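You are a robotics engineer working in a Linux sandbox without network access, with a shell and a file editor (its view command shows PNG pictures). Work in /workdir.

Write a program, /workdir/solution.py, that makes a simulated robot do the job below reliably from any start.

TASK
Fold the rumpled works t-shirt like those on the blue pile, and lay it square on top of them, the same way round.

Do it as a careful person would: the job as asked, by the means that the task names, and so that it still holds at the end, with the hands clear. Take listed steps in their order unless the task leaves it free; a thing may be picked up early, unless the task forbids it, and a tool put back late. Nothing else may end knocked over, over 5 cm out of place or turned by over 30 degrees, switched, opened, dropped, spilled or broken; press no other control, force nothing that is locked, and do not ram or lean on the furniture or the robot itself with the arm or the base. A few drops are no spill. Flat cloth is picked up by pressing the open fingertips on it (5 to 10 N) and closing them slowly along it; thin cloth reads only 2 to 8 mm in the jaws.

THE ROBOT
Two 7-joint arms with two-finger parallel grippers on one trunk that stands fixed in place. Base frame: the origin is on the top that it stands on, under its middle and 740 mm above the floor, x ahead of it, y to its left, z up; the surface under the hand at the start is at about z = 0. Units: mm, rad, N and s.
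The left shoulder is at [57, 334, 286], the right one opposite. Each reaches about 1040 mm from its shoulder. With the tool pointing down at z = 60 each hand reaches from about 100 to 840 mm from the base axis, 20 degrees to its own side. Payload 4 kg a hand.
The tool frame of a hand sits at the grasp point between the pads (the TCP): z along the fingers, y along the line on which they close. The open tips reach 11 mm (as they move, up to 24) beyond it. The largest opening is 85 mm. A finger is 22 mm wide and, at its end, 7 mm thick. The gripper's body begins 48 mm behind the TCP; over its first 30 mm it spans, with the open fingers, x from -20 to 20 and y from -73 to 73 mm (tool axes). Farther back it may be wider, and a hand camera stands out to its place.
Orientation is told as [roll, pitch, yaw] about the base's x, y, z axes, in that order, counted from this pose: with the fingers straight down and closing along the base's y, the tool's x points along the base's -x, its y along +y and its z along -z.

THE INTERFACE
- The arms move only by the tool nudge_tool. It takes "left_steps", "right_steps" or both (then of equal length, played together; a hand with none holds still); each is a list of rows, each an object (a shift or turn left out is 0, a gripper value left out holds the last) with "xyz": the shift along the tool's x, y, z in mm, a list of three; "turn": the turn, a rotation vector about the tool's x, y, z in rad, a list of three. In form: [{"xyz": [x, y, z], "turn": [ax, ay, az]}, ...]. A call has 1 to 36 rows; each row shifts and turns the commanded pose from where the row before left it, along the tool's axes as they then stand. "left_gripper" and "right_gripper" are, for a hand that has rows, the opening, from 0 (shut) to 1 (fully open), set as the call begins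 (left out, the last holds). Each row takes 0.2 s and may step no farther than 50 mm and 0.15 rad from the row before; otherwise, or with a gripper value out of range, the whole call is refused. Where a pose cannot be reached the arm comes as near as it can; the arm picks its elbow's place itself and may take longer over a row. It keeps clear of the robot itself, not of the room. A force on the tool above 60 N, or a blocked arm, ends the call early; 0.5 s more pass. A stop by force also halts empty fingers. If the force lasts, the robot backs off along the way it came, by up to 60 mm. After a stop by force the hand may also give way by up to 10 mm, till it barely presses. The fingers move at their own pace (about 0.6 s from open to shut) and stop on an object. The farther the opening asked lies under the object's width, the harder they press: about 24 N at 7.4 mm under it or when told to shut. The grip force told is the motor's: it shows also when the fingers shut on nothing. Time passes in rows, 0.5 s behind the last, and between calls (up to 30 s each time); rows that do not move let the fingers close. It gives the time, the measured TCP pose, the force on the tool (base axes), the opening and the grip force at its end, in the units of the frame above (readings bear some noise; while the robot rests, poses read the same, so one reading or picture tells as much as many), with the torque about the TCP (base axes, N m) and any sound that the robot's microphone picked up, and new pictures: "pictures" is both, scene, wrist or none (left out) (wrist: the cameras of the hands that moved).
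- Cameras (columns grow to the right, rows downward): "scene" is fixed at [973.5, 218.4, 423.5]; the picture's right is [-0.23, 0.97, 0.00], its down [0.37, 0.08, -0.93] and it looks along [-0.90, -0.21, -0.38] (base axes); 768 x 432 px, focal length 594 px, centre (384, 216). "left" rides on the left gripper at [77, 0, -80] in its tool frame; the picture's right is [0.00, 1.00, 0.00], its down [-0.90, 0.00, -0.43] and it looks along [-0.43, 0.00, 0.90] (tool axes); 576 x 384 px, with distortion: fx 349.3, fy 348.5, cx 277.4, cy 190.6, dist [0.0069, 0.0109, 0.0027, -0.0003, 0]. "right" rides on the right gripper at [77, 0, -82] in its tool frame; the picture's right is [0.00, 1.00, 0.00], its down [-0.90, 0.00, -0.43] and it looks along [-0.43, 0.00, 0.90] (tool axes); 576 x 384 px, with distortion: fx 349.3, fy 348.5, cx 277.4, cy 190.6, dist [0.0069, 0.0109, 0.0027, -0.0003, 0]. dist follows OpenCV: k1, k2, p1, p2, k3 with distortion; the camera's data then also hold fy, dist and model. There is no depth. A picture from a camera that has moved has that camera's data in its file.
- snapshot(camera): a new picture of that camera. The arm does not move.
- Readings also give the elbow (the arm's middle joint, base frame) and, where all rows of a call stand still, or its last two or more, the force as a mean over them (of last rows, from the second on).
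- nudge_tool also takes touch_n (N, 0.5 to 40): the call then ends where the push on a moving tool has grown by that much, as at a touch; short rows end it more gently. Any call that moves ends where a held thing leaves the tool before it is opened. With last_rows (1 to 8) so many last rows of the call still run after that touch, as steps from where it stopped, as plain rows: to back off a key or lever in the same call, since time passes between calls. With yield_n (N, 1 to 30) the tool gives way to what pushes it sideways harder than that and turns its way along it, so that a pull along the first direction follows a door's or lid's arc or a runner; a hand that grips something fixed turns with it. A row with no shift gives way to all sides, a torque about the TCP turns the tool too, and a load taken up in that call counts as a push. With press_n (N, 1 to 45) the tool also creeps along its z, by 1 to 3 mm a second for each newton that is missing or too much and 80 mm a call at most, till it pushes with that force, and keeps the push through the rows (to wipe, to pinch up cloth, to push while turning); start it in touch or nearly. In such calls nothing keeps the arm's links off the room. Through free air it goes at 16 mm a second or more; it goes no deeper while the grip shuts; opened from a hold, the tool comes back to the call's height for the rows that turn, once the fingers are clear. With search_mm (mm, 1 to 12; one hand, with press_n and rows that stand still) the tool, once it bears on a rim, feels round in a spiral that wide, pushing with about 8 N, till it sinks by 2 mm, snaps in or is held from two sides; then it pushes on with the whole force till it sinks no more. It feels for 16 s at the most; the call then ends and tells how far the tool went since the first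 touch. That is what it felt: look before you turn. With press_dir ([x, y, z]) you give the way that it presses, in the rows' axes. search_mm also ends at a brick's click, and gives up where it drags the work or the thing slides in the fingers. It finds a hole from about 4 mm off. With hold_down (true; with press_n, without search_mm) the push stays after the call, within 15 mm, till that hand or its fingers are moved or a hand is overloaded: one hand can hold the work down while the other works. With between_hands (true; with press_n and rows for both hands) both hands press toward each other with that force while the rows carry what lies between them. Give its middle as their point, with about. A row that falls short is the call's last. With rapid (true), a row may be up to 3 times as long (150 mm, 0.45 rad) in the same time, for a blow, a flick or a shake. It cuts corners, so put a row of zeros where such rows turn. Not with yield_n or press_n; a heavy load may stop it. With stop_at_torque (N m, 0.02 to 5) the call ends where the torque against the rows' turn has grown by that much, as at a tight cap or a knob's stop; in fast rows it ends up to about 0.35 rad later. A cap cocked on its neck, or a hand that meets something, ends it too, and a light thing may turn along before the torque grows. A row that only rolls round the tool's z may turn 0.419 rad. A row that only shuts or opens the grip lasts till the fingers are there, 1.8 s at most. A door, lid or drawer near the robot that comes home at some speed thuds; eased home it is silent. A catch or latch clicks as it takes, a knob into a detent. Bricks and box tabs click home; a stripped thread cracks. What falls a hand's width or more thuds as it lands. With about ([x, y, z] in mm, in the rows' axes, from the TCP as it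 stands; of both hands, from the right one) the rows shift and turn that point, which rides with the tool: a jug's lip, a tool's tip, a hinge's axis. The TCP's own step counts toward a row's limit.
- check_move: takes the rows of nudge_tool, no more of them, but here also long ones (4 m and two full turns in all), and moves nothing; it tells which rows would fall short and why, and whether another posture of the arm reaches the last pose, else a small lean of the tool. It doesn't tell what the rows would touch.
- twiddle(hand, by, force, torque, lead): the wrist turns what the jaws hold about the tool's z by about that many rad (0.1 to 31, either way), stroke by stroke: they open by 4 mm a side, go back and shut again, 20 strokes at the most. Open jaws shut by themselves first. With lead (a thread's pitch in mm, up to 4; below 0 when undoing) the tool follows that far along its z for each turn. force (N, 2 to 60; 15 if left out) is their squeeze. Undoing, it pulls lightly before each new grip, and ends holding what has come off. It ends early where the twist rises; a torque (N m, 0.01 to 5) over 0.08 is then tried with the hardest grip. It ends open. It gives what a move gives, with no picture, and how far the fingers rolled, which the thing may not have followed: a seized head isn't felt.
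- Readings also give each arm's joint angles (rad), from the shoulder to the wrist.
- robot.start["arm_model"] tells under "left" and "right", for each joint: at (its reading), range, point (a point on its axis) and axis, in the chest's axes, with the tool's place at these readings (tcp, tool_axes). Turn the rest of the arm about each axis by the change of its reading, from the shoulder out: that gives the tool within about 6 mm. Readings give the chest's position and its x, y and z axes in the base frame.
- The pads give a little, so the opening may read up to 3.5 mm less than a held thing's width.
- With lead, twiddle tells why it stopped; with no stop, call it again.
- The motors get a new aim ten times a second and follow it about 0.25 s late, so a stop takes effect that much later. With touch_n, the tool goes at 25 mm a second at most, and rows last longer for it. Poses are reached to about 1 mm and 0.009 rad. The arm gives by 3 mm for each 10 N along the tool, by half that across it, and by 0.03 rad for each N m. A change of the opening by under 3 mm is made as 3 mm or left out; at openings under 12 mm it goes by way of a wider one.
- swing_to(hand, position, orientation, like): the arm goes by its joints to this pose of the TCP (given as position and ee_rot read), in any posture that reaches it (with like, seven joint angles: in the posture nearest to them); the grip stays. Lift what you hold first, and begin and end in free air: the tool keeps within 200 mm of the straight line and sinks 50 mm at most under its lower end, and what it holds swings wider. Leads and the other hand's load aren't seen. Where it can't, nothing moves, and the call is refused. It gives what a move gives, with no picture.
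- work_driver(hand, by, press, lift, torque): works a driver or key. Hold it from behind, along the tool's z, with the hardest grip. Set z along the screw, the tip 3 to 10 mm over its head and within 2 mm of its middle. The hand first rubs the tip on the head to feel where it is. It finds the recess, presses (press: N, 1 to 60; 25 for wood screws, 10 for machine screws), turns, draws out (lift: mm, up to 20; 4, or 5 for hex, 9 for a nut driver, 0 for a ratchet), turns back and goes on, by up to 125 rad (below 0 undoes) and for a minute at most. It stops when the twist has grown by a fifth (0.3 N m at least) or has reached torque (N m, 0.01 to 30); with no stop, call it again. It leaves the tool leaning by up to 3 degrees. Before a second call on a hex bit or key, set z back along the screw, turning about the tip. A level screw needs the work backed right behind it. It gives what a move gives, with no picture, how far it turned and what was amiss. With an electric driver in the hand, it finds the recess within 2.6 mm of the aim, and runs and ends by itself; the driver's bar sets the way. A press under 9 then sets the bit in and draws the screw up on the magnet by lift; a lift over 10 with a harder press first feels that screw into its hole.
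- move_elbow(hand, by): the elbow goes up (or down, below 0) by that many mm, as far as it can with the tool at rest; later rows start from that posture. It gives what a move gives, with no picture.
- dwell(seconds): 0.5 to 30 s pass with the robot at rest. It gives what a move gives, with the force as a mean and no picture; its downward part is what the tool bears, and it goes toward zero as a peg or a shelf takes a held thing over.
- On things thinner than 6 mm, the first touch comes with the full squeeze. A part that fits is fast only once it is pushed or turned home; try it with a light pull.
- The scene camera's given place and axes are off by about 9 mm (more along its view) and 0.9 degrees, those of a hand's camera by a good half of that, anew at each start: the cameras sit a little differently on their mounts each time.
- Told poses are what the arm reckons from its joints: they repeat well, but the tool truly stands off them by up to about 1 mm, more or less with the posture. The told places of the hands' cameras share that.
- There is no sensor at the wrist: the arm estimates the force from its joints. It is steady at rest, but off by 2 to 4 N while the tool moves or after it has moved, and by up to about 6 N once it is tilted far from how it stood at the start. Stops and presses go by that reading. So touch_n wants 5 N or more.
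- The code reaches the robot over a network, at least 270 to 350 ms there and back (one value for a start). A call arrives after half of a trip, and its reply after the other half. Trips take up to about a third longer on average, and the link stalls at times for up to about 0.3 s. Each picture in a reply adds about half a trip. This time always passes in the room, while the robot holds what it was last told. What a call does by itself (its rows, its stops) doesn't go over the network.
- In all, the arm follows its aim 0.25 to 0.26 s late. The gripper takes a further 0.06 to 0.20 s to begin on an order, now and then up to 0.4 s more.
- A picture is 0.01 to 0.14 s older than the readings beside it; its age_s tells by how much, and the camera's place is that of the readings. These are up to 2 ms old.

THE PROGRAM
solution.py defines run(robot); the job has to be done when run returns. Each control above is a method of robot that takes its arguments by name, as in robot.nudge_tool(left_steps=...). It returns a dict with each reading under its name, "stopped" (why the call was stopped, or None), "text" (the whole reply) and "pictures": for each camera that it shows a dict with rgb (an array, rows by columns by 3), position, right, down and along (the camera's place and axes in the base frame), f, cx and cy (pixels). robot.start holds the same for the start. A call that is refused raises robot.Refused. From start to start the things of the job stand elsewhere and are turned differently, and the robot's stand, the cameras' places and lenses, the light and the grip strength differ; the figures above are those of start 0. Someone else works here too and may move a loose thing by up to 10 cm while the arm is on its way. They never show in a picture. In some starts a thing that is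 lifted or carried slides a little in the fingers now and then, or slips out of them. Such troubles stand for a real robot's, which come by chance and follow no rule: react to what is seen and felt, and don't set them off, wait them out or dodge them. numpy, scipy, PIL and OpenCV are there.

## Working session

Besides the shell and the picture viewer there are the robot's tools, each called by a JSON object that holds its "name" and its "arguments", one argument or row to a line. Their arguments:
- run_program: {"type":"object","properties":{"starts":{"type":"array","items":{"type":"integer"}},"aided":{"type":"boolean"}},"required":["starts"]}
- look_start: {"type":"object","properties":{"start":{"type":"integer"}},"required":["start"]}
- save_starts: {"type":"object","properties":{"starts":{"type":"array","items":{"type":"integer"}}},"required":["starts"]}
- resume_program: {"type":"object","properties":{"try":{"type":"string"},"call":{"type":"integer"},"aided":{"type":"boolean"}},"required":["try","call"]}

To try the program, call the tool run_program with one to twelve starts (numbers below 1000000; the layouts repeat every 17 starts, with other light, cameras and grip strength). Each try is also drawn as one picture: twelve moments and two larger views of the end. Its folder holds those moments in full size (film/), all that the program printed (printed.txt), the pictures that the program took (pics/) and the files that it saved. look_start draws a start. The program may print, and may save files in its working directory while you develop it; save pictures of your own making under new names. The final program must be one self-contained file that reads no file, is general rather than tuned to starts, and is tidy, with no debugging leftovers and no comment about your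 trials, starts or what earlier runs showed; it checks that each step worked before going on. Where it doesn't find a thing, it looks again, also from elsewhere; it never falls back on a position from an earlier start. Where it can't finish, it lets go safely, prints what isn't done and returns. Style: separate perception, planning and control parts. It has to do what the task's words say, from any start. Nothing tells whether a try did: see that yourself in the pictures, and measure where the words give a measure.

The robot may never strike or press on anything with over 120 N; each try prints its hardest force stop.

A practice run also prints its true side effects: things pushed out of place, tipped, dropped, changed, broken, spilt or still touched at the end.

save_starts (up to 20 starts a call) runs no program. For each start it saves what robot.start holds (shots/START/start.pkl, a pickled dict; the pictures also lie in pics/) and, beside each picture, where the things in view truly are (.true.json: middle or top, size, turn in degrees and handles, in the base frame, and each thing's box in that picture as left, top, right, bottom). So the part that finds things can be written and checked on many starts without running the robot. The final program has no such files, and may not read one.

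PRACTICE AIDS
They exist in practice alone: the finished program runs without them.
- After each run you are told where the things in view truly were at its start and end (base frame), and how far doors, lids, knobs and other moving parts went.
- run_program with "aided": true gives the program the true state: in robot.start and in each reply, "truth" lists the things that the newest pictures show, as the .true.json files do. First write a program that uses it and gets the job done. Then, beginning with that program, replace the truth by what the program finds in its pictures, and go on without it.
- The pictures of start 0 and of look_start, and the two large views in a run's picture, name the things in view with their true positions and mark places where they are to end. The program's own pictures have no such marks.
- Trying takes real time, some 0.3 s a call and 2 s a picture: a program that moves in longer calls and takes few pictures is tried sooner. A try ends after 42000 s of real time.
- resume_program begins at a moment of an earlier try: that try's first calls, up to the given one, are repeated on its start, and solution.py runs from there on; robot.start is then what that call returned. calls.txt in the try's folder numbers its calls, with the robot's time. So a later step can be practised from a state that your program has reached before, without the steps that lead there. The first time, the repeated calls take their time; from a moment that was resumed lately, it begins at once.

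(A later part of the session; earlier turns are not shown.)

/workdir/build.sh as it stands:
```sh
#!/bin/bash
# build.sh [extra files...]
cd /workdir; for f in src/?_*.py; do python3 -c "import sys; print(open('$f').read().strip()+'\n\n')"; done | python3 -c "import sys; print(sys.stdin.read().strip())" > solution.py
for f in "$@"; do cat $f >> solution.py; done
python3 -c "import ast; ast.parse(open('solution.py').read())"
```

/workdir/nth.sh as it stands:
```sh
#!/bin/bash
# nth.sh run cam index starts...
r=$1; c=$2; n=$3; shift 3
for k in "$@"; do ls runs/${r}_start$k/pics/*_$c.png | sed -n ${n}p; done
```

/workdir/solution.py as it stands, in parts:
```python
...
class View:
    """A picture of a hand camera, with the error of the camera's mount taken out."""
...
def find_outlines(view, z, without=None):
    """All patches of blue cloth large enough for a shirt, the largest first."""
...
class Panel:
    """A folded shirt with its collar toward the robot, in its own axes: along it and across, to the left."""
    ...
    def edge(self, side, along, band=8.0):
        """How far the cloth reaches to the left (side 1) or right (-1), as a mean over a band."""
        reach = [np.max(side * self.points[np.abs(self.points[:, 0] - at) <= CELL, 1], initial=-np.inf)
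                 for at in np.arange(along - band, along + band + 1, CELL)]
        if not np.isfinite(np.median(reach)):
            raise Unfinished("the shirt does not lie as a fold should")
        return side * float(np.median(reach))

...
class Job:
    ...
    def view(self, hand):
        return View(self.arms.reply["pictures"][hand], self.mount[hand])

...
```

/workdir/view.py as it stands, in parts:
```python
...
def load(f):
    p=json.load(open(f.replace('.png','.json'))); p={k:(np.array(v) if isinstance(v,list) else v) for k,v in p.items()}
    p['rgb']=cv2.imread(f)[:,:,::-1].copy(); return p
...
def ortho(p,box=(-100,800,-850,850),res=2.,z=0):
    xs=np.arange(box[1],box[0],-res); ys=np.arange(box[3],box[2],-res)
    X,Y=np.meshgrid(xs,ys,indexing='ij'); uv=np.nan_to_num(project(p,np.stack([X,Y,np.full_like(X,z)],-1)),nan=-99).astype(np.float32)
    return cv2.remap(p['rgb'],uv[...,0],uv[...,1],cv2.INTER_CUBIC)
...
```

View /workdir/tmp/m.png

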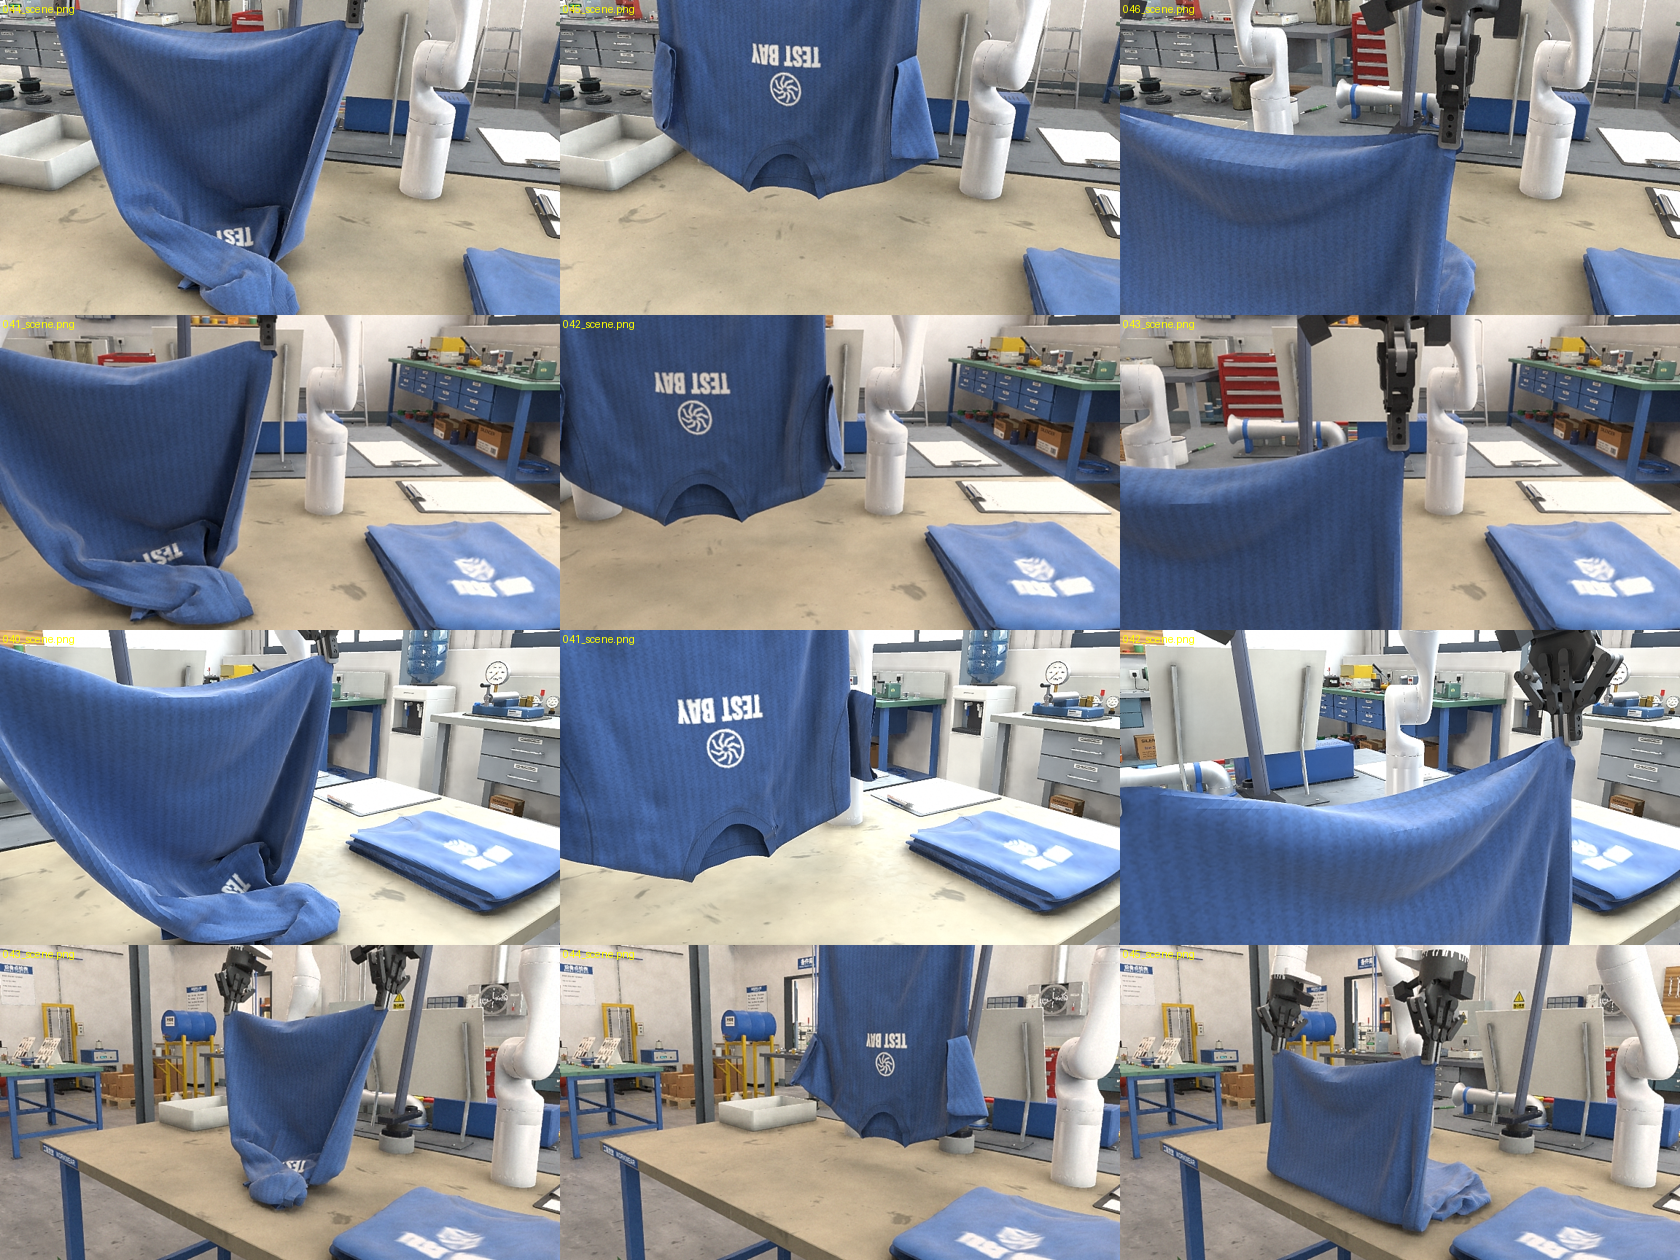

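```bash
cd /workdir; ./build.sh dev.py air.py; cat > t6.py <<'E'
import glob,sys,numpy as np,cv2,view,io,contextlib
import solution as S
ims=[]
for d in sorted(sum([glob.glob(f'runs/{r}_start*') for r in sys.argv[1:]],[])):
    for f in sorted(glob.glob(d+'/pics/*_right.png'))[3:]:
        p=view.load(f)
        if p['position'][2]<550: continue
        try:
            with contextlib.redirect_stdout(io.StringIO()):
                os_=[o for o in S.find_outlines(S.View(p),8.) if o.middle[1]<200]
                s=S.Panel(os_[0],8.)
            if 320<s.length<410 and 420<s.width<540 and s.outline.fullness>0.75:
                L=max(s.edge(1,s.collar+a) for a in range(130,301,10))-s.neck
                R=s.neck-min(s.edge(-1,s.collar+a) for a in range(130,301,10))
                print(d[5:],'len %.0f w %.0f L %.0f R %.0f  left-neck %.0f neck-right %.0f deg %.1f'%(s.length,s.width,L,R,s.left-s.neck,s.neck-s.right,s.heading))
                box=(190,660,-420,280); im=view.ortho(p,box,3.2,8); cv2.putText(im,d[5:]+' %.0f'%L,(3,12),0,0.4,(255,0,0),1); ims.append(im)
                break
        except Exception as e: pass
cols=8
while len(ims)%cols: ims.append(ims[0]*0)
cv2.imwrite('tmp/m.png',np.vstack([np.hstack(ims[i:i+cols]) for i in range(0,len(ims),cols)])[:,:,::-1])
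E
python3 t6.py 009 010 011 013 014 015
```

```text
009_start0 len 376 w 475 L 270 R 297  left-neck 240 neck-right 235 deg 1.1
009_start10 len 365 w 480 L 282 R 282  left-neck 248 neck-right 232 deg 0.7
009_start11 len 374 w 468 L 248 R 274  left-neck 233 neck-right 235 deg 0.1
009_start14 len 382 w 482 L 258 R 296  left-neck 242 neck-right 240 deg 1.5
009_start15 len 374 w 493 L 266 R 292  left-neck 247 neck-right 246 deg 0.1
009_start16 len 374 w 483 L 283 R 291  left-neck 249 neck-right 235 deg 0.6
009_start2 len 370 w 484 L 295 R 283  left-neck 249 neck-right 235 deg 0.1
009_start3 len 367 w 483 L 263 R 282  left-neck 247 neck-right 236 deg -2.4
009_start5 len 374 w 484 L 279 R 287  left-neck 249 neck-right 235 deg -0.2
009_start6 len 376 w 488 L 291 R 290  left-neck 249 neck-right 239 deg 0.7
009_start8 len 380 w 492 L 255 R 277  left-neck 257 neck-right 235 deg 0.9
009_start9 len 376 w 472 L 244 R 284  left-neck 238 neck-right 234 deg 0.1
014_start0 len 360 w 480 L 264 R 290  left-neck 241 neck-right 239 deg 0.5
014_start12 len 362 w 470 L 242 R 292  left-neck 233 neck-right 237 deg 0.1
014_start13 len 361 w 465 L 247 R 282  left-neck 234 neck-right 231 deg 0.8
014_start16 len 360 w 474 L 249 R 282  left-neck 239 neck-right 235 deg 0.8
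014_start3 len 354 w 470 L 251 R 261  left-neck 246 neck-right 224 deg 0.2
014_start4 len 364 w 478 L 256 R 310  left-neck 236 neck-right 243 deg -0.7
014_start6 len 364 w 478 L 251 R 273  left-neck 241 neck-right 237 deg 0.3
014_start8 len 370 w 474 L 246 R 278  left-neck 236 neck-right 238 deg -0.1
014_start9 len 361 w 472 L 251 R 288  left-neck 238 neck-right 234 deg 0.4
015_start0 len 363 w 477 L 284 R 284  left-neck 244 neck-right 233 deg 0.4
015_start13 len 362 w 472 L 237 R 289  left-neck 229 neck-right 242 deg -0.5
015_start3 len 351 w 470 L 250 R 267  left-neck 239 neck-right 231 deg 0.7
015_start4 len 360 w 488 L 247 R 279  left-neck 250 neck-right 238 deg -0.6
015_start8 len 361 w 482 L 270 R 292  left-neck 236 neck-right 246 deg 0.3
015_start9 len 356 w 468 L 244 R 288  left-neck 231 neck-right 237 deg 1.3
```

View /workdir/tmp/m.png

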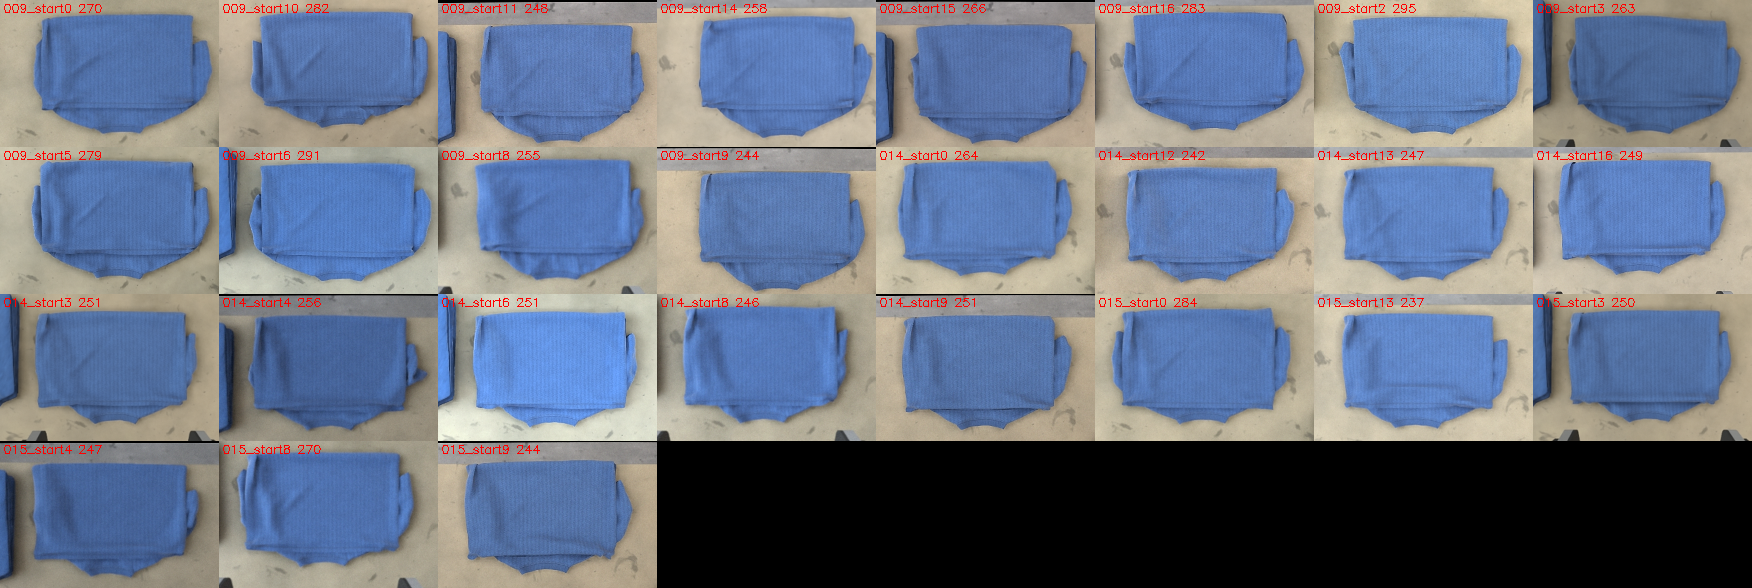

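```bash
cd /workdir; cat > t7.py <<'E'
import glob,sys,re,numpy as np,ast
for d in sorted(sum([glob.glob(f'runs/{r}_start*') for r in sys.argv[1:]],[])):
    try: L=open(d+'/log.txt').read().splitlines()
    except: 
        L=open(d+'/printed.txt').read().splitlines()
    out=[]; prev=''
    for l in L:
        m=re.search(r'cloth (\[\[.*?\]\]) neck (\[.*?\])',l)
        if m:
            c=np.array(ast.literal_eval(m.group(1))); n=np.array(ast.literal_eval(m.group(2)))
            if c[0,2]>650 and c[1,2]>650: out.append('hang L%s R%s n%s'%((c[3]-n).astype(int),(c[2]-n).astype(int),n.astype(int)))
            elif c[0,2]<12 and c[1,2]<12 and c[2,2]<12 and c[3,2]<12 and n[2]<8 and abs(c[0,0]-n[0])<130 and not any('flat' in o for o in out): out.append('flat L%s R%s n%s'%((c[3]-n).astype(int),(c[2]-n).astype(int),n.astype(int)))
    print(d[5:],*out)
E
python3 t7.py 009 014 015; ls runs/009_start0; grep -n "def drape" -A32 runs/009_start0/solution.py | head -90
```

```text
009_start0 hang L[ 75 236 106] R[  40 -257  103] n[253 -97  62]
009_start10 hang L[  4 266 103] R[  69 -236  103] n[269 -97  65] flat L[157 256  -1] R[ 168 -225   -1] n[ 259 -104    2]
009_start11 hang L[ 70 229 106] R[   3 -276  108] n[239 -94  64] flat L[190 203  -1] R[ 197 -269    0] n[210 -99   2]
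009_start14 hang L[  4 254 103] R[  35 -243  101] n[262 -95  64] flat L[204 243  -1] R[ 186 -217   -1] n[ 233 -104    2]
009_start15 hang L[ 69 211 107] R[  50 -234  101] n[239 -89  64]
009_start16 hang L[ 50 192 104] R[  46 -249  101] n[252 -95  63]
009_start2 hang L[ 69 238 105] R[  51 -280  106] n[259 -92  66]
009_start3 hang L[ 62 174 105] R[  81 -267  102] n[257 -83  64]
009_start5 hang L[ 47 194 100] R[  39 -250   97] n[255 -91  68]
009_start6 hang L[ 47 199 101] R[  43 -232  102] n[257 -98  65] flat L[138 -51   3] R[ 179 -110   -1] n[246  40   2]
009_start8 hang L[ 51 251 104] R[  83 -263  110] n[257 -95  65]
009_start9 hang L[ 71 232 107] R[  65 -261  107] n[226 -95  66] flat L[205 199  -1] R[ 189 -234   -1] n[ 208 -104    2]
014_start0 hang L[ 53 220  96] R[  53 -232  103] n[253 -56  64] flat L[173 207  -1] R[ 185 -224   -1] n[260 -62   2]
014_start1
014_start12 hang L[ 40 261 103] R[  59 -210  103] n[237 -53  63]
014_start13 hang L[ 30 257 101] R[  49 -217  103] n[246 -54  65] flat L[146  49  -6] R[112 165   2] n[284 -69   7]
014_start16 hang L[ 67 245 100] R[  45 -226  100] n[245 -48  65] flat L[185 189  -1] R[ 181 -222   -1] n[258 -53   2]
014_start3 hang L[ 36 257 100] R[  78 -281  115] n[250 -73  64] flat L[200 226  -1] R[ 211 -241   -1] n[249 -79   2]
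014_start4 hang L[ 48 240  98] R[ -14 -266   96] n[234 -74  64]
014_start5
014_start6 hang L[ 25 263 100] R[  77 -278  112] n[252 -74  65] flat L[197 223  -1] R[ 206 -230   -1] n[254 -82   2]
014_start7
014_start8 hang L[ 52 258  99] R[  64 -243  100] n[239 -52  66]
014_start9 hang L[ 43 237  98] R[  29 -229   99] n[240 -51  66] flat L[190 198  -1] R[ 178 -220   -1] n[238 -59   2]
015_start0 hang L[ 46 232 111] R[  39 -222  106] n[288 -58  63]
015_start13 hang L[ 38 257 104] R[  37 -250   94] n[249 -42  62]
015_start3 hang L[ 63 242  99] R[  70 -298  120] n[251 -75  65] flat L[195 212  -1] R[ 213 -236   -1] n[255 -81   2]
015_start4 hang L[ 29 266 100] R[ -13 -281  100] n[237 -72  65] flat L[211 205  -1] R[ 195 -277   -1] n[233 -75   2]
015_start8 hang L[ 47 240  96] R[  46 -215   99] n[252 -54  65] flat L[173 203  -1] R[ 178 -228   -1] n[264 -56   2]
015_start9 hang L[ 47 259  99] R[  80 -240  105] n[236 -53  67] flat L[189 206  -1] R[ 197 -237   -1] n[249 -62   2]
calls.txt
film
film.png
log.txt
pics
printed.txt
solution.py
```

```bash
cd /workdir; for r in 009 010 011 013 014; do d=$(ls -d runs/${r}_start* | head -1); echo "== $r"; head -8 $d/solution.py | cut -c1-150; grep -n "^VARIANTS\|^TUNE" $d/solution.py | cut -c1-400; grep -n "^def plan_\|^def .*_grips" $d/solution.py | cut -c1-100 | tr '\n' ' '; done; python3 - <<'E'
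import glob,cv2,numpy as np,view,re,lib
ims=[]
for d in sorted(glob.glob('runs/013_start*')+glob.glob('runs/014_start*')):
    Lf=[f for f in sorted(glob.glob(d+'/pics/*_left.png')) if view.load(f)['position'][2]>400]
    lay=int(d.split('start')[1])%17; E,PY=lib.EDGE[lay],lib.PILEY[lay]
    box=(E-430,E+30,PY-200,PY+200); im=view.ortho(view.load(Lf[-1]),box,2.2,55); cv2.putText(im,d[5:],(3,12),0,0.4,(255,0,0),1); ims.append(im[:209,:181])
cols=10
while len(ims)%cols: ims.append(ims[0]*0)
cv2.imwrite('tmp/m.png',np.vstack([np.hstack(ims[i:i+cols]) for i in range(0,len(ims),cols)])[:,:,::-1])
E
```

```text
== 009
import sys; sys.path.insert(0,'/workdir')
from lib import *
FAST=dict(step=49,turn=0.149,acc=49)
SG={'left':1,'right':-1}
def frame(b):
    c=np.array(tshirt(b)['own_corners'],float); c[:,2]=0
    u=c[0]-c[1]; u/=np.linalg.norm(u); v=np.array([u[1],-u[0],0]); a=np.degrees(np.arctan2(v[1],v[0]))
    return c,u,v,a
== 010
import sys; sys.path.insert(0,'/workdir')
from lib import *
FAST=dict(step=49,turn=0.149,acc=49)
def cam(p,yaw,lean=25.5):
    R=L(lean,yaw,yaw-180); return np.array(p,float)-R@[77,0,-81],R
def run(robot):
    import contextlib
    with open('log.txt','w',buffering=1) as f, contextlib.redirect_stdout(f):
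== 011
"""Fold the rumpled t-shirt like those on the blue pile and lay it on top of them.

The neck is lifted off the hem; the shirt is hung up by the hem and draped into a half fold,
face down. It is hung up by one side and draped face up, with the other side turned under.
Hung up by that new fold, it is draped on the pile, which turns the second side under.

Base frame throughout; mm, degrees, N and s.
"""
836:TUNE=dict(lag_h=99,run_1=110,lag_1=78,run_2=130,lag_2=70,low_2=0.38,rest_2=18,pitch_2=25)
885:VARIANTS={}
467:def hem_grips(hem): 473:def side_grips(sheet): 482:def fold_grips(sheet, floor=0.0): 519:def plan_lay(grips, hoist, tips, yaw, pitch): 529:def plan_half_fold(grips, pile): 547:def plan_first_side(sheet, grips, pile): 559:def plan_last_drape(sheet, grips, pile): 570:def plan_neck(grip, hem): == 013
"""Fold the rumpled t-shirt like those on the blue pile and lay it on top of them.

The neck is lifted off the hem; the shirt is hung up by the hem and draped into a half fold,
face down. It is hung up by one side and draped face up, with the other side turned under.
Hung up by that new fold, it is draped on the pile, which turns the second side under.

Base frame throughout; mm, degrees, N and s.
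"""
883:TUNE=dict(lag_h=99,run_1=110,lag_1=78,run_2=130,lag_2=70,low_2=0.38,rest_2=18,pitch_2=25,clear=175)
935:VARIANTS={}
501:def hem_grips(hem): 507:def side_grips(sheet): 516:def fold_grips(sheet, floor=0.0): 553:def plan_lay(grips, hoist, tips, yaw, pitch): 563:def plan_half_fold(grips, pile): 581:def plan_first_side(sheet, grips, pile): 593:def plan_last_drape(sheet, grips, pile): 604:def plan_neck(grip, hem): == 014
"""Fold the rumpled t-shirt like those on the blue pile and lay it on top of them.

The neck is lifted off the hem; the shirt is hung up by the hem and draped into a half fold,
face down. It is hung up by one side and draped face up, with the other side turned under.
Hung up by that new fold, it is draped on the pile, which turns the second side under.

Base frame throughout; mm, degrees, N and s.
"""
883:TUNE=dict(lag_h=99,run_1=110,lag_1=78,run_2=130,lag_2=70,low_2=0.38,rest_2=18,pitch_2=25,clear=175)
934:VARIANTS={6:dict(low_2=0.48,rest_2=12),7:dict(pitch_2=0),8:dict(rest_2=26),3:dict(pitch_2=45),5:dict(low_2=0.3)}
501:def hem_grips(hem): 507:def side_grips(sheet): 516:def fold_grips(sheet, floor=0.0): 553:def plan_lay(grips, hoist, tips, yaw, pitch): 563:def plan_half_fold(grips, pile): 581:def plan_first_side(sheet, grips, pile): 593:def plan_last_drape(sheet, grips, pile): 604:def plan_neck(grip, hem): 
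```

View /workdir/tmp/m.png

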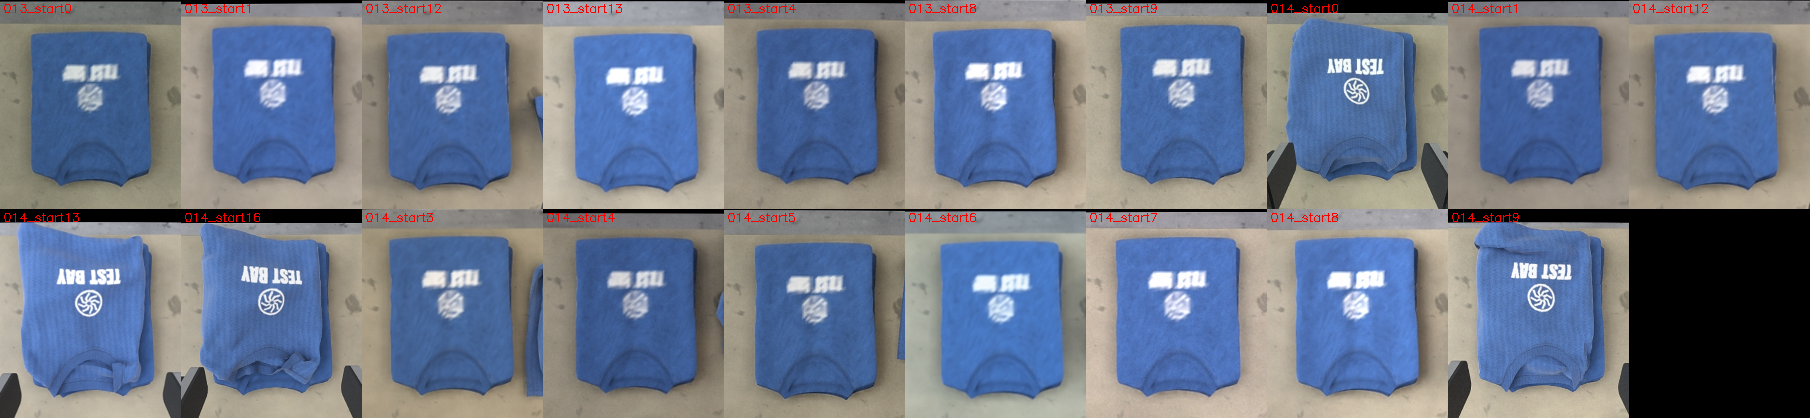

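```bash
cd /workdir; cat runs/015_start13/calls.txt | cut -c1-110 | sed -n '1,6p;28,50p'; grep -n "fold_first_side.look.travel.move" runs/015_start*/log.txt | cut -c1-90; cat lib.py | grep -n "EDGE\|PILEY\|CENTRES" | cut -c1-250; python3 view.py "-100,700,-850,100" 2.5 0 4 $(./nth.sh 015 right 2 0 9 13 3) $(./nth.sh 015 right 4 0 9 13 3)
```

```text
1 8.2 s swing_to
2 16.2 s swing_to
3 19.6 s nudge_tool
4 23.5 s nudge_tool
5 27.2 s nudge_tool
6 30.8 s nudge_tool
28 88.3 s nudge_tool
29 92.5 s nudge_tool
30 96.6 s nudge_tool
31 99.8 s nudge_tool
32 102.3 s nudge_tool
33 106.9 s swing_to
34 114.9 s swing_to
35 116.9 s nudge_tool
36 120.4 s swing_to
37 124.5 s swing_to
38 125.7 s nudge_tool
39 127.8 s nudge_tool
40 129.4 s nudge_tool
41 130.4 s nudge_tool
42 131.9 s nudge_tool
43 134.1 s nudge_tool
44 135.3 s nudge_tool
45 137.8 s nudge_tool
46 142.5 s swing_to
47 146.7 s swing_to
48 148.3 s nudge_tool
49 152.8 s swing_to
50 157.4 s swing_to
runs/015_start0/log.txt:61:38 fold_first_side.look.travel.move[2] t=119.0 11:08:58  | l [3
runs/015_start13/log.txt:56:35 fold_first_side.look.travel.move[2] t=116.9 11:08:55  | l [
runs/015_start3/log.txt:61:38 fold_first_side.look.travel.move[2] t=119.4 11:10:15  | l [3
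runs/015_start4/log.txt:65:41 fold_first_side.look.travel.move[2] t=125.5 11:08:02  | l [2
runs/015_start8/log.txt:61:38 fold_first_side.look.travel.move[2] t=118.2 11:08:39  | l [3
runs/015_start9/log.txt:55:35 fold_first_side.look.travel.move[2] t=117.6 11:09:44  | l [2
21:CENTRES={0:(460,43),1:(313,13),2:(434,-26),3:(476,-84),4:(325,-102),5:(457,116),6:(427,-88),7:(316,-66),8:(492,-51),9:(366,43),10:(426,56),11:(353,-70),12:(347,38),13:(370,29),14:(399,-7),15:(359,-67),16:(415,-66)}
22:EDGE={k:685 for k in (0,2,3,5,6,8,10)}; EDGE.update({k:585 for k in (1,4,7,9,11,15)}); EDGE.update({k:635 for k in (12,13,14,16)})
23:PILEY={0:524,1:474,2:424,3:374,4:374,5:524,6:374,7:374,8:424,9:524,10:524,11:374,12:474,13:474,14:474,15:374,16:424}
26:    return min(CENTRES,key=lambda k:np.hypot(CENTRES[k][0]-c[0],CENTRES[k][1]-c[1]))
```

View /workdir/tmp/m.png

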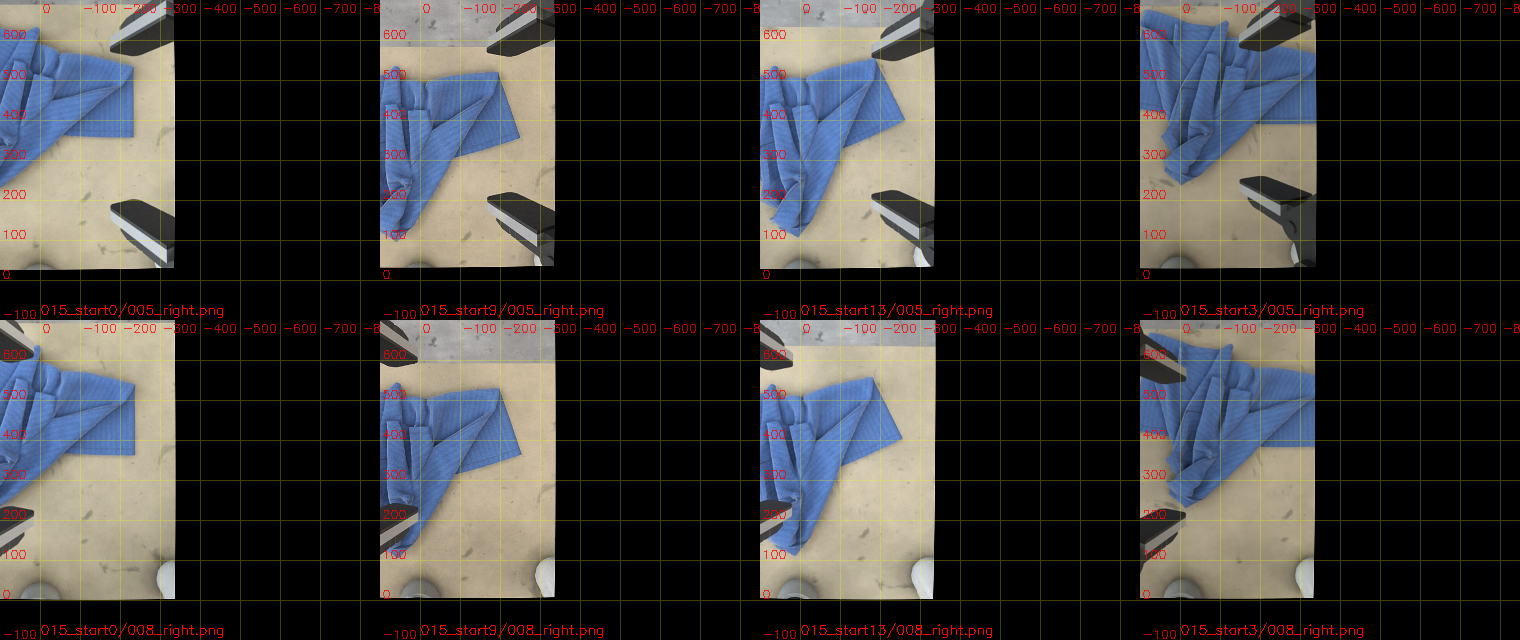

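```bash
cd /workdir; python3 view.py "0,720,-750,250" 3.4 0 6 $(./nth.sh 015 right 5 0 9 13 3 4 8) $(./nth.sh 014 right 5 1 12 16 5 6 7)
```

```text
(no output)
```

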